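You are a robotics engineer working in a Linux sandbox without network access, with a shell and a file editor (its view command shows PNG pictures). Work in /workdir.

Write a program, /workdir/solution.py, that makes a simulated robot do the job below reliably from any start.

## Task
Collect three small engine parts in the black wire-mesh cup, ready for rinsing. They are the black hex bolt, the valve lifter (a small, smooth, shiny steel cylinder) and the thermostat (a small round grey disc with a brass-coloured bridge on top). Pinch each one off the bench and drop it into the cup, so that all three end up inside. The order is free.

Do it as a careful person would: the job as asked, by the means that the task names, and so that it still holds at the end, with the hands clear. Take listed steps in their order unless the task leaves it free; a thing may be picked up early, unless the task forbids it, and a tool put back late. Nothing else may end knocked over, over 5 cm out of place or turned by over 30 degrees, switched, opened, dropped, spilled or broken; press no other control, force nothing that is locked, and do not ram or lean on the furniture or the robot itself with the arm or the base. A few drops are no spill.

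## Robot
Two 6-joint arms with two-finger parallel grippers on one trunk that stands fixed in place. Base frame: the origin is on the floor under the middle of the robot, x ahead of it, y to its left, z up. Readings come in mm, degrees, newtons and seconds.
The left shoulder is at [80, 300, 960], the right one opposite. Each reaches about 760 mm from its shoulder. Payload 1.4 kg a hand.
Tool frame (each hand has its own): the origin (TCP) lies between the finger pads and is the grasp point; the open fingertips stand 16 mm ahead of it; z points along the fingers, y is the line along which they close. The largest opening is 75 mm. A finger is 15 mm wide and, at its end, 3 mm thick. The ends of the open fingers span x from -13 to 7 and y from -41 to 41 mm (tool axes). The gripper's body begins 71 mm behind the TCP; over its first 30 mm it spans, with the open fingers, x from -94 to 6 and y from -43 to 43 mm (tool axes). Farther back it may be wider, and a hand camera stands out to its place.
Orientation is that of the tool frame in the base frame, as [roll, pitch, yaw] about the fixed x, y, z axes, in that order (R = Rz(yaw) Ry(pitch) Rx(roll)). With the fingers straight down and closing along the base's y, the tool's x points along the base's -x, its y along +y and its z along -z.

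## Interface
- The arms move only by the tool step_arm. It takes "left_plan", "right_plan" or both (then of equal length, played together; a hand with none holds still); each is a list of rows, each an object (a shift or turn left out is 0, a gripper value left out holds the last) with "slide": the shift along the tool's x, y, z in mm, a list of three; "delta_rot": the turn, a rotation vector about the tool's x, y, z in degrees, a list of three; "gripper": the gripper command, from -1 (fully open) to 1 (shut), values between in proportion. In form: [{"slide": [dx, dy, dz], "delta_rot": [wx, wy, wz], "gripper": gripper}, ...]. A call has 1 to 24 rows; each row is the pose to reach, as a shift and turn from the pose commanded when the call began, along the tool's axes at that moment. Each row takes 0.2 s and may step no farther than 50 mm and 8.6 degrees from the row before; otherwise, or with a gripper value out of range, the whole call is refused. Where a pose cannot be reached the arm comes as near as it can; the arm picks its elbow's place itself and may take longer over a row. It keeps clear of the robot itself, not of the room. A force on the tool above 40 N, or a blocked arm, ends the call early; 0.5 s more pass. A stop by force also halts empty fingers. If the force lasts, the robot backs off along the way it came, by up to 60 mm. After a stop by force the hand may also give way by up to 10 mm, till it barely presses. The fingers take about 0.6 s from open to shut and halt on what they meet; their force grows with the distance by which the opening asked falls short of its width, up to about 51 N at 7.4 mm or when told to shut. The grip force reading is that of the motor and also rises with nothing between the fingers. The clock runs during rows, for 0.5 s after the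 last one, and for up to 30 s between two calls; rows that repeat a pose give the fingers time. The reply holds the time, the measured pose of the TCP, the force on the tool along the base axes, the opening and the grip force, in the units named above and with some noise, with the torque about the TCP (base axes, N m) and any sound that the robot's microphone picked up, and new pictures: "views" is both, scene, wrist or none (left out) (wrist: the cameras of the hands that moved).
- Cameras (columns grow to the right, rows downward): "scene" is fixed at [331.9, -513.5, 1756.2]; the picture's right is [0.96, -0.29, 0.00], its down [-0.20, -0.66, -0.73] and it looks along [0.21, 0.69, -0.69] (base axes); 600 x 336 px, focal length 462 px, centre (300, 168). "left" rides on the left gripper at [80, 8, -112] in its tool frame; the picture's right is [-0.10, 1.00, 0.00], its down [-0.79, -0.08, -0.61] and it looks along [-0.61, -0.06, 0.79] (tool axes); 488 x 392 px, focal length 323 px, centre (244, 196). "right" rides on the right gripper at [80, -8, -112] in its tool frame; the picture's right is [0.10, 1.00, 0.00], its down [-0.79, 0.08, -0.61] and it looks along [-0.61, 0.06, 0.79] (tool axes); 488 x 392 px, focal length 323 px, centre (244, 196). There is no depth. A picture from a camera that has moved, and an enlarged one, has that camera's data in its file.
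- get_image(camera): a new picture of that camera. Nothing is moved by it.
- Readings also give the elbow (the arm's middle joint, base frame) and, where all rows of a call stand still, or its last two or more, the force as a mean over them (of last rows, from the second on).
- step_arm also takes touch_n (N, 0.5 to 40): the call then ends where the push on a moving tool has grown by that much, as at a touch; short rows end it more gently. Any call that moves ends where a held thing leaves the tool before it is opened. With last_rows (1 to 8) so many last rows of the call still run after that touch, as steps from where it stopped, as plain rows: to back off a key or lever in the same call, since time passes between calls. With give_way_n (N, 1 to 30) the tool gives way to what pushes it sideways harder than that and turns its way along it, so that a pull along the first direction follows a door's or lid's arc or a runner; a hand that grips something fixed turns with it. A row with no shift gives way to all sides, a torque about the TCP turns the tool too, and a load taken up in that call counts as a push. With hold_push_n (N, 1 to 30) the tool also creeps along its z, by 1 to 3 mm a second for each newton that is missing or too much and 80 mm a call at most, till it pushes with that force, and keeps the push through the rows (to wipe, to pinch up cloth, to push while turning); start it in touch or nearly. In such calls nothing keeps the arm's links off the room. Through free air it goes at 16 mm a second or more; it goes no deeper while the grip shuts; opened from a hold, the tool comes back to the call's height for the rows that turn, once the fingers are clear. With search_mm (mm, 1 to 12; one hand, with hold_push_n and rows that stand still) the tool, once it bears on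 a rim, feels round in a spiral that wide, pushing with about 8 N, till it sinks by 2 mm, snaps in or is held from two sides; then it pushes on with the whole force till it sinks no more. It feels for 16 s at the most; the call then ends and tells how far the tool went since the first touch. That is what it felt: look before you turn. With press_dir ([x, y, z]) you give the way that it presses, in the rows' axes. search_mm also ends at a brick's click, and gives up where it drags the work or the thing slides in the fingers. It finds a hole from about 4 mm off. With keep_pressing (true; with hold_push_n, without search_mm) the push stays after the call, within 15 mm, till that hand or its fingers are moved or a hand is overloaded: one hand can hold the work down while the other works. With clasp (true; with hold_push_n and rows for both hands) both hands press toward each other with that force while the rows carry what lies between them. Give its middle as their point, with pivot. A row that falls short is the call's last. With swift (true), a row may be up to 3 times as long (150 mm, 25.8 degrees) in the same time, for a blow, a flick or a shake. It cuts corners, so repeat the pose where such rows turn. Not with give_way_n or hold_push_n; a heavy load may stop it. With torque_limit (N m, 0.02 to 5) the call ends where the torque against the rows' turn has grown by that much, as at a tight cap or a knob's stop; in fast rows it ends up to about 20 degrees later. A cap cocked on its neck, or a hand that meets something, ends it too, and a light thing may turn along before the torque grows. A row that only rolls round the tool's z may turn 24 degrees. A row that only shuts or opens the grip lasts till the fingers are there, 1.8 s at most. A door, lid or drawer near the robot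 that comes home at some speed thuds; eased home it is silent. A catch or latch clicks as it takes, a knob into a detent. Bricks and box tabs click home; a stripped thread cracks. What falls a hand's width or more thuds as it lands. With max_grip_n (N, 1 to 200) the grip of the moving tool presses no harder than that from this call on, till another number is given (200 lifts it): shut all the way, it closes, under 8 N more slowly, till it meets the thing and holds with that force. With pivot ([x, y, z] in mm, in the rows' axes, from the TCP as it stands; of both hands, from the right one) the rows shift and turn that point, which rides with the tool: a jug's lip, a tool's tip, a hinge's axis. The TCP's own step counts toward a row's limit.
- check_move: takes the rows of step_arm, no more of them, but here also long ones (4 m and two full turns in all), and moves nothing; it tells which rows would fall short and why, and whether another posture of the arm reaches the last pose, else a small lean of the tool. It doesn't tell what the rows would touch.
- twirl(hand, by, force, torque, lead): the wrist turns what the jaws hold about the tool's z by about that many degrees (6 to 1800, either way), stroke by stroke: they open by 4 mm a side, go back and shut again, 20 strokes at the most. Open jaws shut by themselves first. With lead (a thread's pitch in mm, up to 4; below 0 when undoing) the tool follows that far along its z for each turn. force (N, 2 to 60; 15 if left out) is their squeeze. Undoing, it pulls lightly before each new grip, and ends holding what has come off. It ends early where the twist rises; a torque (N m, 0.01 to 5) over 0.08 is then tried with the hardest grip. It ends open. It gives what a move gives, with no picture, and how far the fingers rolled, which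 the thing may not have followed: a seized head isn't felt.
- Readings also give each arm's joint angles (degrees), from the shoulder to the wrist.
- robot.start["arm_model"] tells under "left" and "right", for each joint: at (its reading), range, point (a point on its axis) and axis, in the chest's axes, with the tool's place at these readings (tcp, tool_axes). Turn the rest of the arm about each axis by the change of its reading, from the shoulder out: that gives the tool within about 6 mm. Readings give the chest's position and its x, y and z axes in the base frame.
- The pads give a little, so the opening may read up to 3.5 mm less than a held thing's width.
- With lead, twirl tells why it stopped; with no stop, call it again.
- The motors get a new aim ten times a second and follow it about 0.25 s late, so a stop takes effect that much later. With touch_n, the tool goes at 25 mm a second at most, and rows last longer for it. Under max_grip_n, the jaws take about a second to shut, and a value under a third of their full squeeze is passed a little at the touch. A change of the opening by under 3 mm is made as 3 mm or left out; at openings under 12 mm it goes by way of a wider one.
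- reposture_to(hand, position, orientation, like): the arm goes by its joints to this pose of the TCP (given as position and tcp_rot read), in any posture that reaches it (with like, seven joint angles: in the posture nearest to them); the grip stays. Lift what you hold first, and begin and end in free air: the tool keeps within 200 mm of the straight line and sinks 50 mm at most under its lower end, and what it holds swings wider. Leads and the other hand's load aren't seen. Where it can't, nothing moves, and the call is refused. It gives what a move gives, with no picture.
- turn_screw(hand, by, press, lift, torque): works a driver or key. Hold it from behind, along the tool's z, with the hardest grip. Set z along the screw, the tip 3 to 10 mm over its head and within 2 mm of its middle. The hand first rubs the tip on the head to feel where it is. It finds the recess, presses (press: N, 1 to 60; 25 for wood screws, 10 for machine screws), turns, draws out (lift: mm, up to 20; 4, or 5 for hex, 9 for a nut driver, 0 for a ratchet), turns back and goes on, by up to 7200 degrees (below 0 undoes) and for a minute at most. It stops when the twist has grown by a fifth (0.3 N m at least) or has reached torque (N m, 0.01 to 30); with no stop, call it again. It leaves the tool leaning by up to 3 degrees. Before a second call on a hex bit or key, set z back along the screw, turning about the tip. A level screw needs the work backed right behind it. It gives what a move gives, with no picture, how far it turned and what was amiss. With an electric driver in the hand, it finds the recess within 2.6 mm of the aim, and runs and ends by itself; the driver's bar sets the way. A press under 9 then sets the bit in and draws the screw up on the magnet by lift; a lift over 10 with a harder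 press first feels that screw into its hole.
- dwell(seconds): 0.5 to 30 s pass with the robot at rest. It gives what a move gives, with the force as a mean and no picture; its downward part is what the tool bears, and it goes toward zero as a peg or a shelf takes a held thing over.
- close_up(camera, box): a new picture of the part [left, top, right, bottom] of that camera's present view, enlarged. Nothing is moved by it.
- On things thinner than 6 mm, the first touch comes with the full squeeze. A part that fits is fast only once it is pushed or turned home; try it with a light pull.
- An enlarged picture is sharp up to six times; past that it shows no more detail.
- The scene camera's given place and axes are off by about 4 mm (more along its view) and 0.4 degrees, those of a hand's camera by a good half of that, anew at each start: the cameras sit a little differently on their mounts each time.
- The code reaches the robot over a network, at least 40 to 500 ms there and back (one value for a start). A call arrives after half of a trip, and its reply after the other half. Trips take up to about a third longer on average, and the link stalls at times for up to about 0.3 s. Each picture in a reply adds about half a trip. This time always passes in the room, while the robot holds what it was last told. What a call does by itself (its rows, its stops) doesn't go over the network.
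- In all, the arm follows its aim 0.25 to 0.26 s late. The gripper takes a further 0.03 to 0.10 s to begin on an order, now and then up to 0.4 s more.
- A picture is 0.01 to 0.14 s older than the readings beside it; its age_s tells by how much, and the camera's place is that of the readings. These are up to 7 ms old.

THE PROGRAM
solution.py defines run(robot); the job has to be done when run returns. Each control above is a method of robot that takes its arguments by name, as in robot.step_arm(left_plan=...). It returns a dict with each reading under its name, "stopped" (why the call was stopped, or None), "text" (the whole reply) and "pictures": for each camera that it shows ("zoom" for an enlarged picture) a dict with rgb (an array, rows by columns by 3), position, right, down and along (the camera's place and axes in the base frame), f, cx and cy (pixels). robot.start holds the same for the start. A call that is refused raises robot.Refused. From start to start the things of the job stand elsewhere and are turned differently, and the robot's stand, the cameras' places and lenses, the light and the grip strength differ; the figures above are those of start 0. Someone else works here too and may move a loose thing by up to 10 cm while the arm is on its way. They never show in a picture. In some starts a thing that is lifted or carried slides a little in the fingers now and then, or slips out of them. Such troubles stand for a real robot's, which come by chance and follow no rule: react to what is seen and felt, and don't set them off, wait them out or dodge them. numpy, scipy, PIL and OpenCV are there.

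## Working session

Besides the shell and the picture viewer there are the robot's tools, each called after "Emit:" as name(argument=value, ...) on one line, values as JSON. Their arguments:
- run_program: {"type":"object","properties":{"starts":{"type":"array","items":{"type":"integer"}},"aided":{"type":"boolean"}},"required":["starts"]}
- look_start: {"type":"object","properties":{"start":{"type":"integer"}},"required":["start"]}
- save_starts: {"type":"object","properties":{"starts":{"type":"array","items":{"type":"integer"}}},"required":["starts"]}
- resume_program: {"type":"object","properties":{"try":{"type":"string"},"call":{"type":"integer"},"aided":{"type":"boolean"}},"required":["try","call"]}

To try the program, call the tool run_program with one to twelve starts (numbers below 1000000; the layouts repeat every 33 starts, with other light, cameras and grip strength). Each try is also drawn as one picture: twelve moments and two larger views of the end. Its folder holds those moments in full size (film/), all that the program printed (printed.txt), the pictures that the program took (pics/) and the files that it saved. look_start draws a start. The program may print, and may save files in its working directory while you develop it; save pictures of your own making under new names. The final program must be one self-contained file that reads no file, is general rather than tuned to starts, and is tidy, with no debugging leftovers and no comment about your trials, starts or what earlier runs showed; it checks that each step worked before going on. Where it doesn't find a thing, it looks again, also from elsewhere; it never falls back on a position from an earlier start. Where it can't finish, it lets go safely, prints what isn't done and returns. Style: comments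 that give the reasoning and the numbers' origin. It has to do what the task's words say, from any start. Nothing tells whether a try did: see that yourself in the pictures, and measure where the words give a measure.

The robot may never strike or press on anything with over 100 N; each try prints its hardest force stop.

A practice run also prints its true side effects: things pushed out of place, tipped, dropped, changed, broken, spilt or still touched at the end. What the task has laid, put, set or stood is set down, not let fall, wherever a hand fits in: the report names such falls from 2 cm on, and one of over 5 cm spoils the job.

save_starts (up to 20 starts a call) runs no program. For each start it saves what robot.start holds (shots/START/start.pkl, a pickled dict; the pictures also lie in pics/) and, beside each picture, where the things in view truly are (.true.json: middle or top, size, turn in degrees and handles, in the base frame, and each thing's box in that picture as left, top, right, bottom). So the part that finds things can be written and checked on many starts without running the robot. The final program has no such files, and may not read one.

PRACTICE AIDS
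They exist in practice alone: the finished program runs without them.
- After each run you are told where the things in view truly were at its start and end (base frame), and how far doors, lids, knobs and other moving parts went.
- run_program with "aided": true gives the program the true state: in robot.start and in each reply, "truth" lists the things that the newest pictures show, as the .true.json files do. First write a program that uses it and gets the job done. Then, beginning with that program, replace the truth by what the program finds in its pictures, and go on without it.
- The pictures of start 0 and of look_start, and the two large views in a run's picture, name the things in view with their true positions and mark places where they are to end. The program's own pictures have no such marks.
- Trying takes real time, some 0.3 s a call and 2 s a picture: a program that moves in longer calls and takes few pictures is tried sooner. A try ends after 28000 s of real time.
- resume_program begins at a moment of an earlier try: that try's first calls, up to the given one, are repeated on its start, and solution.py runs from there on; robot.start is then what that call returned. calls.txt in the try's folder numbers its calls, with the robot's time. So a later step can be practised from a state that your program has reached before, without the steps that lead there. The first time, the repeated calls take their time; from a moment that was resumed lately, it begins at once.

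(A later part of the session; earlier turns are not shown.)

```bash
cd /workdir && cat src/10_geometry.py src/20_shapes.py src/25_kinds.py src/40_kinematics.py
```

```text
import itertools
from collections import namedtuple

import cv2
import numpy as np
from scipy.optimize import least_squares
from scipy.spatial import ConvexHull
from scipy.spatial.transform import Rotation

UP = np.array([0.0, 0.0, 1.0])


class Setback(Exception):
    """A step did not work. The job takes stock and goes on from what is true now."""


def euler(axes, degrees):
    return Rotation.from_euler(axes, degrees, degrees=True).as_matrix()


def turn(rotvec):
    return Rotation.from_rotvec(rotvec, degrees=True).as_matrix()


def rotvec(matrix):
    return Rotation.from_matrix(matrix).as_rotvec(degrees=True)


def unit(v):
    return v / (np.linalg.norm(v, axis=-1, keepdims=True) + 1e-12)


def into(origin, axes):
    """The motion (rotation, shift) that expresses base coordinates in the frame at this pose."""
    return axes.T, -origin @ axes


def bearing(v):
    return np.degrees(np.arctan2(v[..., 1], v[..., 0]))


def grid(*axes):
    """Every combination of the given values, one to a row."""
    return np.stack(np.meshgrid(*axes, indexing="ij"), -1).reshape(-1, len(axes)).astype(float)


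# -------------------------------------------------------------------- shapes
# Light and colour cast vary and steel mirrors its surroundings, so things are
# recognised by their outlines. An edge sample is a row of 13 numbers: its
# place, its direction, the normals of its two faces, and whether it is sharp.


def circle(radius, z, corners=32):
    a = (np.arange(corners) + 0.5) * 2 * np.pi / corners
    return np.c_[radius * np.cos(a), radius * np.sin(a), np.full(corners, z)]


def prism(low, high, spacing=2.5, solid=True, rims=(True, True)):
    """The convex piece between two polygons, as (edge samples, planes of its faces).

    `rims` tells which of the two polygons show as edges.
    """
    n = len(low)
    on = np.vstack([low, low[0], high[0]])
    normals = unit(np.vstack([np.cross(np.roll(low, -1, 0) - low, high - low),
                              np.cross(*np.diff(low[:3], axis=0)), np.cross(*np.diff(high[:3], axis=0))]))
    normals *= np.sign(((on - (low + high).mean(0) / 2) * normals).sum(1))[:, None]
    samples = []
    for i in range(n):
        j = (i + 1) % n
        edges = (low[i], low[j], n, True), (high[i], high[j], n + 1, True), (low[j], high[j], j, n <= 6)
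        for a, b, other, sharp in itertools.compress(edges, (*rims, True)):
            count = max(1, round(np.linalg.norm(b - a) / spacing))
            samples += [np.r_[a + (b - a) * s, unit(b - a), normals[i], normals[other], sharp]
                        for s in (np.arange(count) + 0.5) / count]
    return np.array(samples), np.c_[normals, (normals * on).sum(1)] if solid else None


def cylinder(radius, z0, z1, corners=32, **how):
    return prism(circle(radius, z0, corners), circle(radius, z1, corners), **how)


def ring(inner, outer, z0, z1, floor=0.0):
    """A black ring, or a tray if it has a floor. It hides next to nothing, and only its silhouettes show."""
    outside, inside = (cylinder(radius, z, z1, 48, spacing=5)[0] for radius, z in ((outer, z0), (inner, z0 + floor)))
    inside[:, [6, 7, 9, 10]] *= -1
    return np.vstack([outside, inside]) * ([1] * 12 + [0]), None


def mark(radius, centre, normal=UP, count=24):
    """A circle on a face, such as the mouth of a hole."""
    axes = Rotation.align_vectors([normal], [UP])[0].as_matrix()
    spokes, normals = circle(1, 0, count) @ axes.T, np.tile(normal, (count, 1))
    return np.c_[centre + radius * spokes, np.cross(normal, spokes), normals, normals, np.ones(count)], None


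class Shape:
    def __init__(self, *pieces):
        self.samples = np.vstack([samples for samples, _ in pieces])
        self.piece = np.repeat(np.arange(len(pieces)), [len(samples) for samples, _ in pieces])
        self.solids = [planes for _, planes in pieces if planes is not None]

    def visible(self, eye):
        """The edge samples seen from a point, and weights: silhouettes show more surely than creases."""
        s = self.samples
        first, second = (((eye - s[:, :3]) * s[:, k:k + 3]).sum(1) > 0 for k in (6, 9))
        index = np.flatnonzero((first != second) | (first & (s[:, 12] > 0)))
        for planes in self.solids:
            # Clip the sight lines by the piece, shrunk so that it hides none of its own edges.
            near = s[index, :3] @ planes[:, :3].T - planes[:, 3] + 0.2
            far = planes[:, :3] @ eye - planes[:, 3] + 0.2
            crossing = near / (near - far + 1e-12)
            enter = np.where(near > 0, np.where(far > 0, 9, crossing), 0).max(1)
            leave = np.where((far > 0) & (near <= 0), crossing, 1).min(1)
            index = index[enter >= leave]
        return index, np.where(first != second, 1.0, 0.5)[index]


def cup_shape():
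    """A tray, a rim, and between them mesh, which shows as a line where it is seen edge on."""
    return Shape(ring(38.4, 40.3, -49, -40.2, floor=3), ring(37.8, 40.7, 41.4, 47.5),
                 cylinder(39.4, -40, 40, 48, spacing=4, solid=False, rims=(False, False)))


def thermostat_shape():
    """A disc on a stub, under a bridge of two bars of diamond section that rise 14.4 mm over 20 mm."""
    section = np.array([[1.5, 0, 2.1], [0, 2.45, 0], [-1.5, 0, -2.1], [0, -2.45, 0]])
    bars = [prism((section + [20.1, 0, 1.7]) * side, (section + 16.1 * UP) * side) for side in ([1, 1, 1], [-1, 1, 1])]
    return Shape(cylinder(13.1, -18.3, -1), cylinder(26.1, -1.45, 1.45), *bars)


def lifter_shape():
    """A rod with a waist and a socket. The step above the waist has like shades on both sides."""
    return Shape(cylinder(10.5, -24, -4.5), cylinder(9.6, -4.5, 6.5, rims=(False, False)),
                 cylinder(10.5, 6.5, 24, rims=(False, True)), mark(7.6, 24 * UP))


def gear_shape():
    tooth = np.array([[39.5, -4.4, -12], [44.5, -2, -12], [44.5, 2, -12], [39.5, 4.4, -12]])
    feet = tooth @ euler("z", np.arange(0, 360, 20)[:, None])
    teeth = np.vstack([prism(foot, foot + 14 * UP, spacing=5)[0] for foot in feet])
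    return Shape((teeth[np.hypot(teeth[:, 0], teeth[:, 1]) > 40], cylinder(39, -12, 2)[1]),
                 cylinder(22, 1.9, 11, spacing=4), mark(14, 12 * UP))


def pump_shape():
    spout = [circle(17.5, x, 16) @ euler("y", 90).T - 21 * UP for x in (55, 132)]
    return Shape(cylinder(70, -45, -39, spacing=7), cylinder(56, -39, -20, spacing=10),
                 prism(circle(56, -20), circle(22, 23), spacing=8), cylinder(36, 41, 45.7, spacing=4),
                 prism(*spout, spacing=4))


def head_shape():
    """One end of the cylinder head: x runs out of its end face, -y out of its chambers."""
    foot = np.array([[60.0, -55, -95], [60, 55, -95], [-420, 55, -95], [-420, -55, -95]])
    samples, planes = prism(foot, foot + 190 * UP, spacing=8)
    return Shape((samples[samples[:, 0] > -70], planes), mark(14, [60, 0, -33], [1, 0, 0], 12),
                 mark(21, [-15, 0, 97]), mark(44, [-15, -55, 0], [0, -1, 0], 70))


# A rest is one way to lie: the tilt of the thing's axis, the height of its
# origin over the bench, and the spins about that axis and the headings to try.
# They are spaced so that none leaves the outline more than about 2 mm out.
Rest = namedtuple("Rest", "tilt height spins headings", defaults=([0], [0]))
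# The usual rest comes first. `pixel` is the mm to a pixel at which the thing is
# sought. `sure` is the support that tells it from look-alikes; it is lower for
# things whose edges are faint. `width` is a part's width in the fingers.
# `blocks` is the room that a larger thing takes up: (offset along its heading,
# half length, half width, rounding, top over its origin). All sizes are
# measured on the things, in mm.
Kind = namedtuple("Kind", "shape rests pixel sure width blocks", defaults=[None, None])
ALL_ROUND = range(0, 360, 10)
KINDS = {
    "cup": Kind(cup_shape(), [Rest(0, 49)], 1.5, 0.52, blocks=[(0, 0, 0, 41, 49)]),
    # With its end facing away, the head shows only lines that any edge would match.
    "head": Kind(head_shape(), [Rest(0, 95, [0], range(44, 317, 8))], 3.5, 0.62, blocks=[(-180, 240, 55, 0, 97)]),
    "pump": Kind(pump_shape(), [Rest(0, 45, [0], range(0, 360, 8))], 2.8, 0.43,
                 blocks=[(0, 0, 0, 84, -39), (0, 0, 0, 56, -5), (0, 0, 0, 44, 49), (90, 45, 19, 0, -2)]),
    "gear": Kind(gear_shape(), [Rest(0, 12, range(0, 20, 3))], 1.2, 0.42,
                 blocks=[(0, 0, 0, 44, 2), (0, 0, 0, 22, 12)]),
    "thermostat": Kind(thermostat_shape(),
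                       [Rest(0, 18.5, range(0, 180, 15)), Rest(52, 21.6, [0, 45, 90, 135], range(0, 360, 15)),
                        Rest(146, 15.9, [90], range(0, 360, 15))], 1.3, 0.54, width=52),
    "bolt": Kind(Shape(cylinder(10.5, -33.8, -26.8, 6), cylinder(5.5, -27, 33.6, 16)),
                 [Rest(93.5, 7.5, [0], ALL_ROUND), Rest(0, 34, [0, 20, 40])], 1.5, 0.66, width=12),
    "lifter": Kind(lifter_shape(), [Rest(0, 24), Rest(90, 10.5, [0], ALL_ROUND), Rest(180, 24)], 0.9, 0.51, width=21),
}
# The broad thermostat had best lie at the bottom, so that nothing piles up to the rim.
PARTS = ("thermostat", "bolt", "lifter")


class Thing:
    """A thing of one of the kinds, in one of its rests, at a pose."""

    def __init__(self, name, rest, place, axes, score=0.0):
        self.name, self.rest, self.place, self.axes, self.score = name, rest, place, axes, score
        self.kind = KINDS[name]

    def moved(self, rotation, shift):
        return Thing(self.name, self.rest, rotation @ self.place + shift, rotation @ self.axes, self.score)

    def tilt_to(self, direction, degrees):
        """Turn the thing the shortest way until its axis makes this angle with a direction."""
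        excess = np.degrees(np.arccos(np.clip(self.axes[:, 2] @ direction, -1, 1))) - degrees
        self.axes = turn(excess * unit(np.cross(self.axes[:, 2], direction))) @ self.axes

    def outline(self, eye):
        """Points, directions, weights and piece numbers of the edges seen from a point."""
        index, weights = self.kind.shape.visible((eye - self.place) @ self.axes)
        s = self.kind.shape.samples[index]
        return s[:, :3] @ self.axes.T + self.place, s[:, 3:6] @ self.axes.T, weights, self.kind.shape.piece[index]

    def points(self):
        """Points on its surface, about 6 mm apart."""
        local = self.kind.shape.samples[:, :3]
        return local[np.unique(np.rint(local / 6), axis=0, return_index=True)[1]] @ self.axes.T + self.place

    def blocks(self):
        if self.kind.blocks:
            heading = self.axes[:2, 0]
            return [(*(self.place[:2] + offset * heading), bearing(heading), *foot, self.place[2] + top)
                    for offset, *foot, top in self.kind.blocks]
        points = self.points()
        centre, size, yaw = cv2.minAreaRect(points[:, :2].astype(np.float32))
        rounding = min(size) / 3
        return [(*centre, yaw, *(np.array(size) / 2 - rounding), rounding, points[:, 2].max())]


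# ---------------------------------------------------------------- kinematics
# A posture is six angles: swing about the upright, shoulder, elbow, wrist
# pitch, wrist yaw and roll. Lengths and ranges are those of arm_model, which
# is the same for both arms but for signs. `base` is where an arm is mounted.

BASES = {"left": np.array([60.0, 300, 960]), "right": np.array([60.0, -300, 960])}
SHOULDER_OFFSET, UPPER_ARM, WRIST_LINK = 20.0, 264.0, 74.0
FOREARM, FOREARM_CRANK = np.hypot(245, 60), np.degrees(np.arctan2(60, 245))
WRIST_TO_TCP = np.array([44.0, 0, 166.3])
TOOL_LEVEL = euler("y", 90)  # fingers ahead, camera underneath
# The ranges less about 3 degrees, which the friction allowance may use up.
# The elbow stays 9 degrees short of straight, which costs 1.6 mm of reach.
LOWEST = np.array([-140, -85, FOREARM_CRANK + 9, -85, -85, -115])
HIGHEST = np.array([140, 115, 140, 85, 85, 115])
DEGREE = 11.0  # mm by which a degree of the shoulder lifts a hand that is over the bench


def frames(base, q):
    """For postures q: the TCP, the tool's axes, and the elbow, wrist and wrist's axes."""
    q = np.atleast_2d(q)
    swing = euler("z", q[:, :1])
    slope = q[:, 1:2] + q[:, 2:3] - 90
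    elbow = base + swing @ [SHOULDER_OFFSET, 0, 0] + swing @ euler("y", q[:, 1:2]) @ [0, 0, UPPER_ARM]
    wrist = elbow + swing @ euler("y", slope - FOREARM_CRANK) @ [FOREARM, 0, 0]
    link = swing @ euler("y", slope + q[:, 3:4])
    axes = link @ euler("ZX", q[:, 4:6]) @ TOOL_LEVEL
    return wrist + link @ [WRIST_LINK, 0, 0] + axes @ WRIST_TO_TCP, axes, elbow, wrist, link


def pose_of(base, q):
    tcp, axes = frames(base, q)[:2]
    return tcp[0], axes[0]


def postures(base, tcp, axes):
    """The elbow-up postures for these tool poses, and which of them the arm can take."""
    axes = np.reshape(axes, (-1, 3, 3))
    centre = tcp - axes @ WRIST_TO_TCP - base
    swing = bearing(centre)
    m = euler("z", -swing[:, None]) @ axes @ TOOL_LEVEL.T
    pitch = np.arctan2(-m[:, 2, 0], m[:, 0, 0])
    yaw = np.arcsin(np.clip(m[:, 1, 0], -1, 1))
    roll = np.arctan2(-m[:, 1, 2], m[:, 1, 1])
    out = np.hypot(centre[:, 0], centre[:, 1]) - SHOULDER_OFFSET - WRIST_LINK * np.cos(pitch)
    up = centre[:, 2] + WRIST_LINK * np.sin(pitch)
    span = np.hypot(out, up)

    def corner(a, b, opposite):
        return np.degrees(np.arccos(np.clip((a * a + b * b - opposite ** 2) / (2 * a * b), -1, 1)))

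    shoulder = 90 - np.degrees(np.arctan2(up, out)) - corner(UPPER_ARM, span, FOREARM)
    elbow = 180 - corner(UPPER_ARM, FOREARM, span) + FOREARM_CRANK
    q = np.stack([swing, shoulder, elbow, np.degrees(pitch) - shoulder - elbow + 90,
                  np.degrees(yaw), np.degrees(roll)], 1)
    return q, ((q >= LOWEST) & (q <= HIGHEST)).all(1)


def tool_axes(heading, lean, roll=0):
    """Tool axes with the fingers leaning from straight down toward a heading; unrolled, the jaws are level."""
    return euler("ZYZ", np.stack(np.broadcast_arrays(heading, 180 - lean, roll), -1))


def dip(axes, opening):
    """How far the lower finger of a rolled hand is below the middle of the jaws."""
    return abs(axes[..., 2, 1]) * opening / 2


def backed_off(base, q, distance):
    """The postures with the tool drawn back along its fingers, and which of them the arm can take."""
    tcp, axes = frames(base, q)[:2]
    return postures(base, tcp - distance * axes[:, :, 2], axes)


def raised(q, degrees):
    """Lifting at the shoulder works even at full stretch."""
    return q - degrees * np.eye(6)[1]


def hand_balls(base, opening):
    """The hand as balls (x, y, z, radius) in the tool frame, the fingers' first.

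    The outline is from the gripper's given spans and from side and top views.
    """
    balls = []
    # Along a finger: z, x of its slanting back, and its thickness.
    for z, back, thick in ((14.5, -7, 3), (5, -15, 5), (-7, -26, 9), (-22, -40, 14),
                           (-38, -56, 20), (-58, -94, 30)):
        r = thick / 2
        for x in np.linspace(6 - r, back + r, 2 + int(-back / 22)):
            balls += [(x, side * (opening / 2 + r), z, r) for side in (-1, 1)]
    balls += [(x, y, -80, 10) for x, y in grid([-85, -58, -30, -3], [-34, -11, 11, 34])]
    balls += [(-82, 0, -102, 18)] + [(-44, 0, z, 31) for z in (-110, -140, -170)]
    side = 9 * np.sign(base[1])
    balls += [(x, side, -121, 7) for x in (0, 20, 40, 60)] + [(88, side, -121, 16)]
    return np.array(balls, float)


def arm_balls(base, q, tool_balls):
    """Centres (posture, ball, xyz) and radii of the hand, the wrist's motors and the forearm."""
    tcp, axes, elbow, wrist, link = frames(base, q)
    centres = tcp[:, None] + tool_balls[:, :3] @ axes.transpose(0, 2, 1)
    links = [wrist + link @ [WRIST_LINK, 0, 62], wrist + link @ [30, 0, 20]]
    links += [wrist + (elbow - wrist) * s for s in (0, 0.2, 0.4, 0.7, 1)]
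    return np.concatenate([centres, np.stack(links, 1)], 1), np.r_[tool_balls[:, 3], [42] * len(links)]


def distance_to(blocks, points, hollow=False):
    """Distance from points to the nearest block: an upright prism with a rounded oblong foot.

    A block is (x, y, yaw, half length, half width, rounding, z of its top). A hollow one is a 3 mm wall.
    """
    nearest = np.full(points.shape[:-1], 1e3)
    for x, y, yaw, length, width, rounding, top in blocks:
        c, s = np.cos(np.radians(yaw)), np.sin(np.radians(yaw))
        dx, dy = points[..., 0] - x, points[..., 1] - y
        a, b = abs(c * dx + s * dy) - length, abs(c * dy - s * dx) - width
        flat = np.hypot(np.maximum(a, 0), np.maximum(b, 0)) + np.minimum(np.maximum(a, b), 0) - rounding
        flat = abs(flat + 1.5) - 1.5 if hollow else flat
        above = points[..., 2] - top
        gap = np.hypot(np.maximum(flat, 0), np.maximum(above, 0)) + np.minimum(np.maximum(flat, above), 0)
        nearest = np.minimum(nearest, gap)
    return nearest
```

```bash
cd /workdir && cat src/50_planner.py src/30_vision.py
```

```text
# ------------------------------------------------------------------ planning
# Each choice is the cheapest of a grid of candidates. A cost is a sum of
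# squares, each term divided by the amount at which it begins to matter.

Plan = namedtuple("Plan", "cost q opening")
NO_PLAN = Plan(np.inf, None, None)
# The camera sees past the fingers from these distances before a grasp.
STANDOFFS = (75, 35)
# The arm finds its place to about 4 mm, and to 15 mm while it moves.
LEAST_GAP, EASY_GAP = 4.0, 25.0
HOVER = 4.5  # degrees of shoulder over a place of release: enough to lift a dipped part out of the cup
CUP_MOUTH = 38.0  # inner radius


class Planner:
    """Chooses one arm's postures and paths among the known things."""

    def __init__(self, arm, world, held):
        self.arm, self.base, self.world, self.level, self.held = arm, arm.base, world, world.level, held
        self.blocks = {name: t.blocks() for name, t in world.things.items() if not (held and held.name == name)}
        self.load = held.points() if held else np.zeros((0, 3))

    def gaps(self, q, opening, ignore=None, on_bench=False, in_cup=False):
        """Each posture's least gap to anything.

        With on_bench, fingertips and load may touch the bench. With in_cup the cup
        is only a wall, and it is for the caller to keep the load off that.
        """
        hand = hand_balls(self.base, opening)
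        balls = np.vstack([hand, np.c_[self.load, np.ones(len(self.load))]])
        centres, radii = arm_balls(self.base, q, hand if in_cup else balls)
        over = centres[..., 2] - self.level
        if on_bench:
            over[:, np.flatnonzero((balls[:, 2] > -10) | (balls[:, 3] == 1))] = np.inf
        distances = [distance_to(blocks, centres, hollow=in_cup and name == "cup")
                     for name, blocks in self.blocks.items() if name != ignore]
        return (np.min([over, *distances], 0) - radii).min(1)

    def overhang(self, tcp):
        """A load that slips is to land on the bench, so each 30 mm beyond its known part costs one."""
        return np.maximum(-self.world.inland(tcp), 0) / 30 if self.held else np.zeros(len(tcp))

    def cheapest(self, tcp, axes, cost, opening, approach, like=None, **room):
        """The best of these poses that is in reach and clear, together with its approach."""
        q, able = postures(self.base, tcp, axes)
        cost = np.where(able, cost, np.inf) + (np.maximum(36 - q[:, 2], 0) / 8) ** 2  # a straight elbow follows poorly
        if like is not None:  # once under way, hold on to the orientation
            cost += (rotvec(pose_of(self.base, like.q)[1].T @ axes) ** 2).sum(1) / 4 ** 2
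        best = NO_PLAN
        for batch in np.array_split(np.argsort(cost), len(cost) // 200 + 1):
            if cost[batch[0]] >= best.cost:
                break
            gap = np.min([np.where(reached, self.gaps(stage, opening, **room), 0)
                          for stage, reached in [(q[batch], True), *approach(q[batch])]], 0)
            total = cost[batch] + np.where(gap < LEAST_GAP, np.inf, (16 / np.maximum(gap, 1)) ** 2)
            if total.min() < best.cost:
                best = Plan(total.min(), q[batch][total.argmin()], opening)
        return best

    def from_behind(self, q):
        return [backed_off(self.base, q, distance) for distance in STANDOFFS]

    @staticmethod
    def from_above(q):
        return [(raised(q, HOVER / 2), True), (raised(q, HOVER), True)]

    def grasp(self, part, like=None, least_lean=0):
        """A pinch across the part's axis; one that is somewhat askew turns the part into line.

        Far out the hand cannot turn much about the upright, but rolling it serves in part.
        The pose is that for open jaws; a rolled hand has to sink as they shut.
        """
        # A standing rod is taken above its middle, so that it hangs. Taking a part
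        # higher still, or nearer the fingertips, makes room for the hand.
        ups = [8, 16] if part.rest.height > part.kind.width else [0]
        lean, yaw, roll, up, short = grid(range(0, 70, 3), range(-84, 85, 4), range(-36, 37, 12), ups, [0, 6]).T
        axes = tool_axes(bearing(part.place - self.base) + yaw, lean, roll)
        skew = np.arcsin(np.minimum(abs(axes[:, :, 1] @ part.axes[:, 2]), 1))
        # The fingers' lowest corner, at 6 and 16 mm in the tool's x and z, is aimed
        # at most 3 mm into the bench: the soft arm then touches it with about 1 N.
        corner = part.rest.height + up + axes[:, 2] @ [6, 0, 16] - dip(axes, part.kind.width)
        tcp = part.place + up[:, None] * UP - axes[:, :, 2] * np.maximum((corner + 3) / axes[:, 2, 2], short)[:, None]
        cost = ((np.degrees(skew) / 20) ** 2 + (yaw / 60) ** 2 + ((lean - 25) / 35) ** 2 + abs(roll) / 12
                + ((up - ups[0]) / 10) ** 2 + (short / 5) ** 2 + np.where(lean < least_lean, np.inf, 0))
        plans = []
        for opening in [like.opening] if like else {min(WIDEST, part.kind.width + more) for more in (24, 36, 64)}:
            # What is left on either side when a finger is 18 mm wide at the part's height.
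            play = (opening * np.cos(skew) - 18 * np.sin(skew) - part.kind.width) / 2
            tight = np.where(play < 3, np.inf, (10 / np.maximum(play, 1)) ** 2) + opening / 150
            lifted = tcp + dip(axes, opening - part.kind.width)[:, None] * UP
            plans.append(self.cheapest(lifted, axes, cost + tight, opening, self.from_behind, like,
                                       ignore=part.name, on_bench=True))
        return min(plans, key=lambda plan: plan.cost)

    def drop(self, cup, like=None):
        """The load well within the cup's mouth, or short of the middle if that is too far.

        A falling part knocks the light cup about, so it is dipped in where the hand allows.
        """
        lean, yaw, over, short = grid(range(21, 97, 3), range(-40, 41, 8), [-25, -16, -8, 0, 12, 30, 55, 80],
                                      [0, 5, 10, 18]).T
        toward = cup.place - self.base
        axes = tool_axes(bearing(toward) + yaw, lean)
        load = self.load @ axes.transpose(0, 2, 1)
        aim = cup.place[:2] - short[:, None] * unit(toward[:2]) - (axes @ self.held.place)[:, :2]
        tcp = np.c_[aim, cup.place[2] + cup.rest.height + over - load[..., 2].min(1)]
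        play = CUP_MOUTH - np.linalg.norm((tcp[:, None] + load - cup.place)[..., :2], axis=2).max(1)
        cost = ((over + 25) / 12 + (yaw / 30) ** 2 + ((lean - 50) / 35) ** 2 + (short / 10) ** 2
                + (np.minimum(play - 20, 0) / 7) ** 2 + np.where((play < 8) & (over < 12), np.inf, 0))
        return self.cheapest(tcp, axes, cost, min(WIDEST, self.held.kind.width + 24), self.from_above, like,
                             in_cup=True)

    def set_down(self, spot, taken, heading):
        """The load on the bench, with the tool's axes as when it was taken but turned near to a heading."""
        yaw = np.arange(-80.0, 81, 4)
        axes = euler("z", (heading + 90 - bearing(taken[:, 1]) + yaw)[:, None]) @ taken
        lowest = (self.load @ taken[2]).min()
        tcp = np.c_[spot - (axes @ self.held.place)[:, :2], np.full(len(yaw), self.level - lowest)]
        return self.cheapest(tcp, axes, (yaw / 30) ** 2, min(WIDEST, self.held.kind.width + 36), self.from_behind,
                             on_bench=True)

    def vantage(self, thing):
        """A pose near a thing from which the camera sees it past fingers and load."""
        reach, height, lean, aside = grid(range(320, 620, 30), [130, 170, 210, 250], range(14, 57, 6),
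                                          range(-20, 21, 4)).T
        heading = bearing(thing.place - self.base) + aside
        tcp = self.base + euler("z", heading[:, None])[:, :, 0] * reach[:, None]
        tcp[:, 2] = self.level + height
        axes = tool_axes(heading, lean)
        # Half again its size is to be in view, in case it stands a little off.
        points = thing.place + 1.5 * (thing.points()[::4] - thing.place)
        unseen = 1 - self.arm.own_view().sees((points - tcp[:, None]) @ axes).mean(1)
        cost = ((unseen / 0.15) ** 2 + (np.linalg.norm(tcp - thing.place, axis=1) / 200) ** 2
                + (np.linalg.norm(tcp - self.arm.pose()[0], axis=1) / 500) ** 2)
        cost += self.overhang(tcp) ** 2
        return self.cheapest(tcp, axes, cost, self.arm.width, lambda q: [(raised(q, -3), True)])

    def route(self, start, goal):
        """A short path of postures that keeps well clear, but for leaving and nearing its ends."""
        ends = self.gaps([start, goal], self.arm.width)

        def shortfall(path):
            q = np.vstack([np.linspace(a, b, 3 + int(abs(b - a).max() / 1.5)) for a, b in zip(path, path[1:])])
            tcp = frames(self.base, q)[0]
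            eased = [gap - 1 + 0.2 * np.linalg.norm(tcp - end, axis=1) for gap, end in zip(ends, tcp[[0, -1]])]
            gaps = self.gaps(q, self.arm.width)
            if gaps.min() < min(ends.min() - 2, 10):
                return np.inf
            return max(0, (np.minimum(np.min(eased, 0), EASY_GAP) - gaps).max()) + self.overhang(tcp).max()

        def length(path):
            return np.linalg.norm(np.diff(path, axis=0) * [1, 1, 0.7, 0.4, 0.3, 0.15], axis=1).sum()

        # Detours lead up and back toward the shoulder, where there is most room.
        random, paths = np.random.default_rng(0), [np.array([start, goal])]
        for size in np.geomspace(0.1, 3, 400):
            shares = np.sort(random.uniform(-0.2, 1.2, random.integers(1, 3))).clip(0, 1)[:, None]
            aside = size * (random.normal([0, -15, 8, 0, 0, 0], [3, 8, 12, 10, 4, 4]))
            vias = np.clip(start + shares * (goal - start) + aside, LOWEST, HIGHEST)
            paths.append(np.vstack([start, vias, goal]))
        best, least = None, np.inf
        for path in sorted(paths, key=length):
            if length(path) >= least:
                break
            cost = length(path) + 6 * shortfall(path)
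            if cost < least:
                best, least = path[1:], cost
        if best is None:
            raise Setback(f"the {self.base} arm has no clear way")
        return best


# -------------------------------------------------------------------- vision

# Pictures are compared in log brightness, where an edge is as strong in shade
# as in light. Grain gives slopes of about 0.004 a pixel; from three times
# that an edge counts, and a stronger one counts little more.
EDGE_SLOPE = 0.012


class View:
    """A picture with its camera. The rows of `axes` are the picture's right, down and along."""

    def __init__(self, picture):
        self.rgb = np.ascontiguousarray(picture["rgb"])
        self.eye = np.array(picture["position"], float)
        self.axes = Rotation.from_matrix([picture[k] for k in ("right", "down", "along")]).as_matrix()
        self.focal = float(picture["f"])
        self.centre = np.array([picture["cx"], picture["cy"]]) - 0.5  # to array indices
        lifted = self.rgb.astype(np.float32) + 20  # keeps the grain of black parts from counting
        self.smooth, self.log = cv2.GaussianBlur(lifted, (0, 0), 0.7), np.log(lifted)
        self.blur, self.blurred = 0, self.log
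        self.edges = edge_field(self.log)
        self.clear = np.ones(self.rgb.shape[:2], np.float32)  # 0 where the hand is in the way

    def move(self, rotation, shift):
        self.eye, self.axes = rotation @ self.eye + shift, self.axes @ rotation.T

    def cover(self, points):
        corners = cv2.convexHull(np.clip(self.project(points), -3e4, 3e4).astype(np.int32))
        cv2.fillConvexPoly(self.clear, corners, 0)

    def project(self, points):
        local = (points - self.eye) @ self.axes.T
        return self.centre + self.focal * local[..., :2] / np.maximum(local[..., 2:], 1e-3)

    def scale(self, point):
        """Pixels to a mm at a point."""
        return self.focal / np.linalg.norm(point - self.eye)

    def sees(self, points):
        """Whether points are in the picture and not behind the fingers, which are 130 mm or more from the camera."""
        pixels = self.project(points)
        inside = ((pixels >= 0) & (pixels + 1 <= self.clear.shape[::-1])).all(-1)
        return inside & ((sample(self.clear, pixels) > 0.99) | (np.linalg.norm(points - self.eye, axis=-1) < 130))

    def redrawn(self, axes, focal, half):
        """The edge field as a camera with other axes and focal length would see it, `half` pixels each way."""
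        blur = round(0.4 * max(self.focal / focal - 1, 0), 1)
        if blur != self.blur:
            self.blur, self.blurred = blur, cv2.GaussianBlur(self.log, (0, 0), blur) if blur else self.log
        to_pixel = np.array([[self.focal, 0, self.centre[0]], [0, self.focal, self.centre[1]], [0, 0, 1]])
        warp = to_pixel @ self.axes @ axes.T @ [[1, 0, -half], [0, 1, -half], [0, 0, focal]]
        patch, clear = (cv2.warpPerspective(image, warp, (2 * half + 1,) * 2, borderMode=border,
                                            flags=cv2.INTER_LINEAR | cv2.WARP_INVERSE_MAP)
                        for image, border in ((self.blurred, cv2.BORDER_REPLICATE),
                                              (self.clear, cv2.BORDER_CONSTANT)))
        return edge_field(patch) * clear[..., None]


def sample(image, pixels):
    if not pixels.size:
        return np.zeros(pixels.shape[:-1] + image.shape[2:])
    maps = np.clip(pixels, -1e4, 1e4).astype(np.float32).reshape(len(pixels), -1, 2)
    values = cv2.remap(image, maps, None, cv2.INTER_LINEAR, borderMode=cv2.BORDER_REPLICATE)
    return values.reshape(pixels.shape[:-1] + image.shape[2:])


def edge_field(log):
    """Each pixel's edge as (cos, sin) of twice its angle, so that clutter sums to nothing."""
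    smooth = cv2.GaussianBlur(log, (0, 0), 0.9)
    gx, gy = (cv2.Sobel(smooth, cv2.CV_32F, dx, 1 - dx, scale=1 / 8) for dx in (1, 0))
    xx, yy, xy = ((a * b) @ np.full(3, 1 / 3, np.float32) for a, b in ((gx, gx), (gy, gy), (gx, gy)))
    return np.dstack([xx - yy, 2 * xy]) / (xx + yy + np.float32(EDGE_SLOPE ** 2))[..., None]


def doubled(normals):
    return np.c_[normals[:, 0] ** 2 - normals[:, 1] ** 2, 2 * normals[:, 0] * normals[:, 1]]


def drawn(project, points, directions):
    """Where edge samples fall in a picture, and their normals there."""
    pixels = project(points)
    return pixels, unit(project(points + 0.1 * directions) - pixels)[:, ::-1] * [1, -1]


def search(view, name, rest, level, wanted, keep=5):
    """The best matches for a thing lying on a level, at places where wanted(place, slack) holds.

    The picture is cut into cells of 6 degrees, each redrawn as if looked at
    squarely. All cells at one slope then share their templates, and scale
    varies by only a few per cent within a cell.
    """
    kind, height, cell = KINDS[name], rest.height, 6.0
    poses = euler("zyz", grid(rest.spins, [rest.tilt], rest.headings))
    radius, matches = template_radius(kind), []
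    for slope in np.arange(9, 90, cell):
        distance = (view.eye[2] - level - height) / np.sin(np.radians(slope))
        if distance < 60 + 1.5 * radius * kind.pixel:
            continue
        focal = distance / kind.pixel
        half = int(focal * np.radians(cell) * 0.55) + 2
        ahead = (euler("y", slope) @ [[0, 0, 1], [-1, 0, 0], [0, -1, 0]]).T
        templates = None
        count = int(360 / cell * np.cos(np.radians(slope - cell / 2))) + 1
        for swing in euler("z", np.arange(count)[:, None] * 360 / count):
            axes = ahead @ swing.T
            probes = view.eye + (grid([-half, 0, half], [-half, 0, half], [focal]) * kind.pixel) @ axes
            if not (wanted(probes[4], 1.3 * half * kind.pixel / np.sin(np.radians(slope)))
                    and view.sees(probes).any()):
                continue
            if templates is None:
                templates = [template(Thing(name, rest, distance * UP, ahead @ p), focal, radius) for p in poses]
            field = view.redrawn(axes, focal, half + radius)
            peaks = [cv2.minMaxLoc(cv2.matchTemplate(field, t, cv2.TM_CCORR)) for t in templates]
            best = int(np.argmax([peak[1] for peak in peaks]))
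            _, score, _, (u, v) = peaks[best]
            ray = np.array([u - half, v - half, focal]) @ axes
            place = view.eye + ray * (level + height - view.eye[2]) / ray[2]
            if wanted(place, 0):
                matches.append(Thing(name, rest, place, swing @ poses[best], score))
    return distinct(matches)[:keep]


def template_radius(kind):
    return int(1.15 * np.linalg.norm(kind.shape.samples[:, :3], axis=1).max() / kind.pixel) + 2


def template(thing, focal, radius):
    """The edge field of a thing that is given in a camera's own frame, on its axis."""
    points, directions, weights, _ = thing.outline(np.zeros(3))
    pixels, normals = drawn(lambda p: focal * p[:, :2] / p[:, 2:], points, directions)
    u, v = np.clip(np.rint(pixels).astype(int) + radius, 0, 2 * radius).T
    field = np.zeros((2 * radius + 1, 2 * radius + 1, 2), np.float32)
    np.add.at(field, (v, u), doubled(normals) * weights[:, None] / weights.sum())
    return field


def distinct(things):
    """Best first, without those that are only a poorer match of the same thing."""
    kept = []
    for thing in sorted(things, key=lambda t: -t.score):
        if all(np.linalg.norm(thing.place - other.place) > 8 for other in kept):
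            kept.append(thing)
    return kept


def track(view, thing, reach, swung):
    """The thing, moved across the view by up to `reach` mm to where its outline matches best.

    With `swung` it is the camera that points wrong, so the thing turns along.
    """
    focal = np.linalg.norm(thing.place - view.eye) / thing.kind.pixel
    along = unit(thing.place - view.eye)
    axes = view.axes @ Rotation.align_vectors([view.axes[2]], [along])[0].as_matrix()
    radius, span = template_radius(thing.kind), int(reach / thing.kind.pixel) + 1
    wanted = template(thing.moved(axes, -axes @ view.eye), focal, radius)
    field = view.redrawn(axes, focal, radius + span)
    _, score, _, (u, v) = cv2.minMaxLoc(cv2.matchTemplate(field, wanted, cv2.TM_CCORR))
    ray = unit(np.array([u - span, v - span, focal]) @ axes)
    rotation = turn(swung * np.degrees(np.cross(along, ray)))
    return Thing(thing.name, thing.rest, view.eye + ray * focal * thing.kind.pixel, rotation @ thing.axes, score)


def nearest_edges(view, pixels, normals, span):
    """How far along each normal the likeliest edge lies, within span pixels, and its strength."""
    steps = np.arange(-round(2 * span) - 2, round(2 * span) + 3) / 2
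    lines = pixels[:, None] + normals[:, None] * steps[:, None]
    profile = sum(sample(view.smooth, lines + k * normals[:, None, ::-1] * [1, -1]) for k in (-1.5, 0, 1.5))
    profile /= profile.mean(1, keepdims=True)  # a logarithm would draw blurred edges to their dark side
    slope = np.sqrt(((profile[:, 2:] - profile[:, :-2]) ** 2).mean(2))
    before, at, after, steps = slope[:, :-2], slope[:, 1:-1], slope[:, 2:], steps[2:-2]
    # Beside a strong edge, the ripples of its shadow are not to win by being nearer.
    floor = np.maximum(1.5 * EDGE_SLOPE, 0.4 * at.max(1, keepdims=True))
    strength = at ** 2 / (at ** 2 + floor ** 2) * ((at >= before) & (at > after))
    best = np.arange(len(pixels)), np.argmax(strength * np.exp(-(steps / span) ** 2), 1)
    vertex = 0.25 * (before - after)[best] / ((before - 2 * at + after)[best] - 1e-9)
    return steps[best[1]] + np.clip(vertex, -0.5, 0.5), strength[best]


def align(view, thing, tilt):
    """The thing with its outline laid on the picture's edges.

    A match from search or track is out by about 15 mm in depth and 10 degrees
    in heading and spin, and by `tilt` degrees from the upright.
    """
    axis = thing.axes[:, 2]
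    doubt = np.diag([15.0, 15, 15, tilt, tilt, 10]) ** 2
    doubt[3:, 3:] += 10 ** 2 * np.outer(axis, axis)
    prior, x = np.linalg.inv(doubt), np.zeros(6)
    widest = 3 * max(1, thing.kind.pixel * view.scale(thing.place))
    for span in np.geomspace(widest, max(1.5, widest / 4), 8):
        points, directions, weights, _ = thing.outline(view.eye)
        pixels, normals = drawn(view.project, points, directions)
        offsets, strength = nearest_edges(view, pixels, normals, span)
        weights = weights * strength * view.sees(points)
        nudges = [*np.eye(3), *(np.radians(np.cross(a, points - thing.place)) for a in np.eye(3))]
        slopes = np.stack([((view.project(points + 0.01 * n) - pixels) * normals).sum(1) / 0.01 for n in nudges], 1)
        step = np.zeros(6)
        for scale in (span, span / 2, span / 3, span / 3):
            w = weights / (1 + ((offsets - slopes @ step) / scale) ** 2)
            step = np.linalg.solve(slopes.T @ (slopes * w[:, None]) + prior, slopes.T @ (w * offsets) - prior @ x)
        x += step
        thing = Thing(thing.name, thing.rest, thing.place + step[:3], turn(step[3:]) @ thing.axes)
    return thing


def support(view, thing, share):
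    """How well the picture bears a thing out, from 0 to 1: the share of its edges in place and in line.

    Look-alikes match in one piece only (a stud has no head, a bearing no
    bridge), so the weakest piece makes up a third of the figure. What lies
    outside the picture or behind the hand is left out, as long as `share` remains.
    """
    points, directions, weights, pieces = thing.outline(view.eye)
    pixels, normals = drawn(view.project, points, directions)
    offsets, strength = nearest_edges(view, pixels, normals, 3)
    in_line = (sample(view.edges, pixels) * doubled(normals)).sum(1)
    # The shapes leave out chamfers and the thread, about 0.5 mm.
    slack = np.hypot(0.8, 0.4 * thing.kind.pixel * view.scale(thing.place))
    shown = weights * view.sees(points)
    found = shown * ((abs(offsets) < slack) & (strength > 0.1) & (in_line > 0.25))
    whole = found.sum() / max(shown.sum(), share * weights.sum(), 20)
    # A piece of which only a few samples show is taken to be like the whole.
    by_piece = (np.bincount(pieces, found) + 3 * whole) / (np.bincount(pieces, shown) + 3)
    edges = (2 * whole + by_piece.min(initial=whole)) / 3
    return 0.75 * edges + 0.25 * brassy(view, thing) if thing.name == "thermostat" else edges


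def follow(view, thing, reach, swung):
    """The best match within about `reach` mm of where a thing should be.

    Depths are tried at steps that change its outline by two template pixels.
    """
    line = thing.place - view.eye
    step = 2 / template_radius(thing.kind)
    count = round(24 / (step * np.linalg.norm(line)))
    rough = [track(view, thing.moved(np.eye(3), k * step * line), reach, swung) for k in range(-count, count + 1)]
    rough.sort(key=lambda match: -match.score)
    matches = [align(view, match, 3 if swung else 1.2) for match in [thing, *rough[:3]]]
    for match in matches:
        # Of matches that are about as good, the one that asks least change is the likeliest.
        match.score = support(view, match, 0.25) - 0.03 * np.linalg.norm(match.place - thing.place) / reach
    return max(matches, key=lambda match: match.score)


def brassy(view, thermostat):
    """The share of a thermostat's stub and bridge that is warmer in colour than its grey disc.

    Brass and copper reflect over twice as much red as blue; blur and glare leave a fifth more.
    """
    points, directions, _, pieces = thermostat.outline(view.eye)
    pixels, normals = drawn(view.project, points, directions)
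    beside = np.array([[-1.5], [0], [1.5]]) * view.scale(thermostat.place)
    colours = sample(view.smooth, pixels[:, None] + normals[:, None] * beside)
    warmth, shown = (colours[..., 0] / colours[..., 2]).max(1), view.sees(points)
    disc, metal = warmth[shown & (pieces == 1)], warmth[shown & (pieces != 1)]
    return np.mean(metal > 1.2 * np.median(disc)) if disc.size and metal.size else 0.0
```

```bash
cd /workdir && cat dev/hook.py dev/fault.py dev/build.sh dev/ed.py dev/ev.py; ls runs
```

```text
# ---- development hooks
import pickle, time, traceback
np.set_printoptions(precision=1, suppress=True, linewidth=200)
_run = run
def lean_of(axes): return np.degrees(np.arccos(np.clip(-axes[2, 2], -1, 1)))
def run(robot):
    rb = Log(robot); out = open('trace.txt', 'w'); cnt = [0]
    def tr(*a): print('%5.1f #%d' % (rb.last['t'], len(rb.log) - 1), *a, file=out, flush=True)
    def wrap(cls, name, before=None, after=None):
        f = getattr(cls, name)
        def g(self, *a, **k):
            if before: before(self, *a, **k)
            try: r = f(self, *a, **k)
            except Setback as e: tr('SETBACK in', name, e); raise
            if after: after(self, r, *a, **k)
            return r
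        setattr(cls, name, g)
    global support
    sup = support; S = []
    def support(view, thing, share):
        s = sup(view, thing, share); S.append((thing, s, share)); return s
    def draw(w, view, cam):
        k = 1 if view.rgb.shape[1] > 700 else 2
        im = cv2.resize(np.clip(view.rgb, 0, 255).astype(np.uint8)[..., ::-1], None, fx=k, fy=k)
        for t in w.things.values():
            for u in (view.project(t.outline(view.eye)[0]).clip(-9999, 9999) + .5) * k: cv2.circle(im, (int(u[0]), int(u[1])), 1, (0, 255, 0), -1)
        cv2.imwrite('v%02d_%s.jpg' % (cnt[0], cam.name), im)
    def looked(w, r, cam, *a, **k):
        tr('look', cnt[0], cam.name, ' '.join('%s %.2f' % (t.name[:4], s) for t, s, sh in S if sh < .5), 'seen', [n[:4] for n in r[1]], 'lvl %.1f' % w.level, 'err', cam.error); S.clear(); draw(w, r[0], cam)
    def prelook(w, *a, **k): cnt[0] += 1; S.clear()
    def sought(w, r, cam, view, name, *a, **k):
        L = sorted([x for x in S if x[2] > .5], key=lambda x: -x[1])[:3]; S[:] = [x for x in S if x[2] < .5]
        tr('  seek', name, 'FOUND' if r else 'no', r.place if r else '', r.rest.tilt if r else '', ' '.join('%.2f@%d,%d/%d' % (s, *t.place[:2], t.rest.tilt) for t, s, _ in L), 'cpu %.0f' % time.process_time())
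        if r: draw(w, view, cam)
    wrap(World, 'look', prelook, looked); wrap(World, 'seek', None, sought)
    wrap(Job, 'confirm', None, lambda j, r, *a, **k: tr('  confirmed', a[1], j.things[a[1]].place))
    wrap(Job, 'pick', lambda j, arm, n, *a: tr('PICK', arm.name, n, *a))
    for n in ('drop', 'set_down', 'survey', 'recover', 'inspect'): wrap(Job, n, lambda j, *a, n=n, **k: tr(n.upper()))
    def drove(arm, r, path, pace):
        q = np.atleast_2d(path)[-1]; p, R = pose_of(arm.base, q)
        tr('    drive', arm.name[0], len(np.atleast_2d(path)), 'to', p.round(), 'L%.0f' % lean_of(R), 'off', arm.pose()[0] - p, 'dq', arm.posture() - q, 'w', arm.width)
    wrap(Arm, 'drive', None, drove)
    wrap(Arm, 'grip', None, lambda arm, r, o: tr('  grip', o, '->', arm.width, arm.pose()[0], rb.last.get('heard', '')))
    try: _run(rb)
    except Exception: tr(traceback.format_exc()); print(traceback.format_exc()[-700:])
    finally:
        import resource; tr('end cpu %.0f' % time.process_time(), 'MB', resource.getrusage(0).ru_maxrss // 1024); rb.save()

# ---- fault injection (development only)
_run2 = run
def run(robot):
    import zlib
    rng = np.random.default_rng(zlib.crc32(np.array(robot.start['pictures']['scene']['position']).tobytes()))
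    todo = {n: rng.choice(FAULTS[n]) for n in FAULTS}; cupat = [rng.integers(3)]
    def slip(arm):
        print('FAULT slip', arm.held.name, arm.pose()[0].round()); todo[arm.held.name] = ''
        k = arm.name + '_plan'
        arm.robot.step_arm(**{k: [{'gripper': float(max(-1, 1 - 2 * (arm.width + 14) / 75))}] * 2}); arm.robot.step_arm(**{k: [{'gripper': 1.0}] * 2})
    def shift(job, name, lo=35, hi=100):
        w = job.world; old = w.things[name]; todo[name] = ''
        for _ in range(200):
            a = rng.uniform(0, 6.3); d = rng.uniform(lo, hi) * np.array([np.cos(a), np.sin(a), 0]); t = old.moved(np.eye(3), d); w.things[name] = t
            room = distance_to([b for o in w.things.values() if o.name != name for b in o.blocks()], t.points()).min()
            if room > 15 and w.inland(t.place) > -15 and ok(job, t): break
        print('FAULT shift', name, d.round())
    cur = {}
    def ok(job, t):
        p = job.planner(cur['arm']); return (p.drop(t) if t.name == 'cup' else p.grasp(t)).q is not None
    pick, inspect, enter, confirm = Job.pick, Job.inspect, Job.enter, Job.confirm
    def f_pick(job, arm, name, *a):
        cur.update(arm=arm, n=0)
        if todo.get(name) == 'move': shift(job, name)
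        pick(job, arm, name, *a)
        if todo.get(name) == 'low': slip(arm)
    def f_confirm(job, arm, name, *a):
        v = confirm(job, arm, name, *a); cur['n'] = cur.get('n', 9) + 1
        return v
    def f_inspect(job, arm, name, *a):
        v = inspect(job, arm, name, *a)
        if arm.held and todo.get(arm.held.name) == 'high': slip(arm)
        elif arm.held and cupat[0] < 0 and todo.get('cup') == 'late': shift(job, 'cup')
        return v
    def f_enter(job, arm, **k):
        cupat[0] -= 1
        if cupat[0] < 0 and todo.get('cup') == 'move': shift(job, 'cup')
        return enter(job, arm, **k)
    Job.pick, Job.inspect, Job.enter, Job.confirm = f_pick, f_inspect, f_enter, f_confirm
    _run2(robot)
cd /workdir
if [ "$1" = final ]; then cat src/*.py > solution.py; else cat src/*.py dev/log.py dev/hook.py > solution.py; fi
python3 -c "import solution"
def sub(f,a,b,n=1):
    import glob
    f=glob.glob('/workdir/src/%s*'%f)[0] if not '/' in f else f
    s=open(f).read(); assert a in s,(f,a); open(f,'w').write(s.replace(a,b) if n==0 else s.replace(a,b,n))
def between(f,a,b,new):
    import glob
    f=glob.glob('/workdir/src/%s*'%f)[0];s=open(f).read();i=s.index(a);j=s.index(b,i+1) if b else len(s);open(f,'w').write(s[:i]+new+s[j:])
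import pickle,sys,numpy as np
np.set_printoptions(precision=0,suppress=True)
for d in sys.argv[1:]:
    L=pickle.load(open(d+'/log.pkl','rb'));P={};print(d)
    for i,(n,k,r) in enumerate(L):
        for h in('left','right'):
            if h+'_plan' in k and 'gripper' in k[h+'_plan'][0]:print('  #%d grip %s %.1f'%(i,h[0],r[h+'_grip_width']),np.array(r[h+'_position']),r.get('heard',''))
        if r.get('stopped'):print('  #%d STOP'%i,r['stopped'])
        for o in r.get('truth',[]):
            p=np.array(o['centre'])
            if o['name'] in P and np.linalg.norm(p-P[o['name']][1])>2 and (o['name']=='pen pot' or p[2]<965):print('    #%d..%d'%(P[o['name']][0],i),o['name'],P[o['name']][1],'->',p)
            P[o['name']]=i,p
003_start0
004_start0
005_start0
006_start1
006_start14
006_start17
006_start18
006_start20
006_start27
006_start31
006_start4
007_start0
007_start12
007_start9
008_start0
008_start1
008_start4
009_start11
009_start12
009_start17
009_start18
009_start2
009_start9
010_start10
010_start14
010_start15
010_start19
010_start23
010_start27
010_start3
010_start30
010_start31
010_start32
010_start5
010_start7
011_start30
011_start38
011_start40
011_start43
011_start47
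011_start64
012_start100
012_start103
012_start105
012_start107
012_start112
012_start115
013_start118
013_start119
013_start120
013_start121
013_start123
013_start124
014_start125
014_start127
014_start128
014_start201
014_start202
014_start203
015_start123456
015_start31337
015_start4711
015_start555001
015_start777778
015_start999001
016_start301
016_start302
016_start304
016_start306
016_start309
016_start311
```

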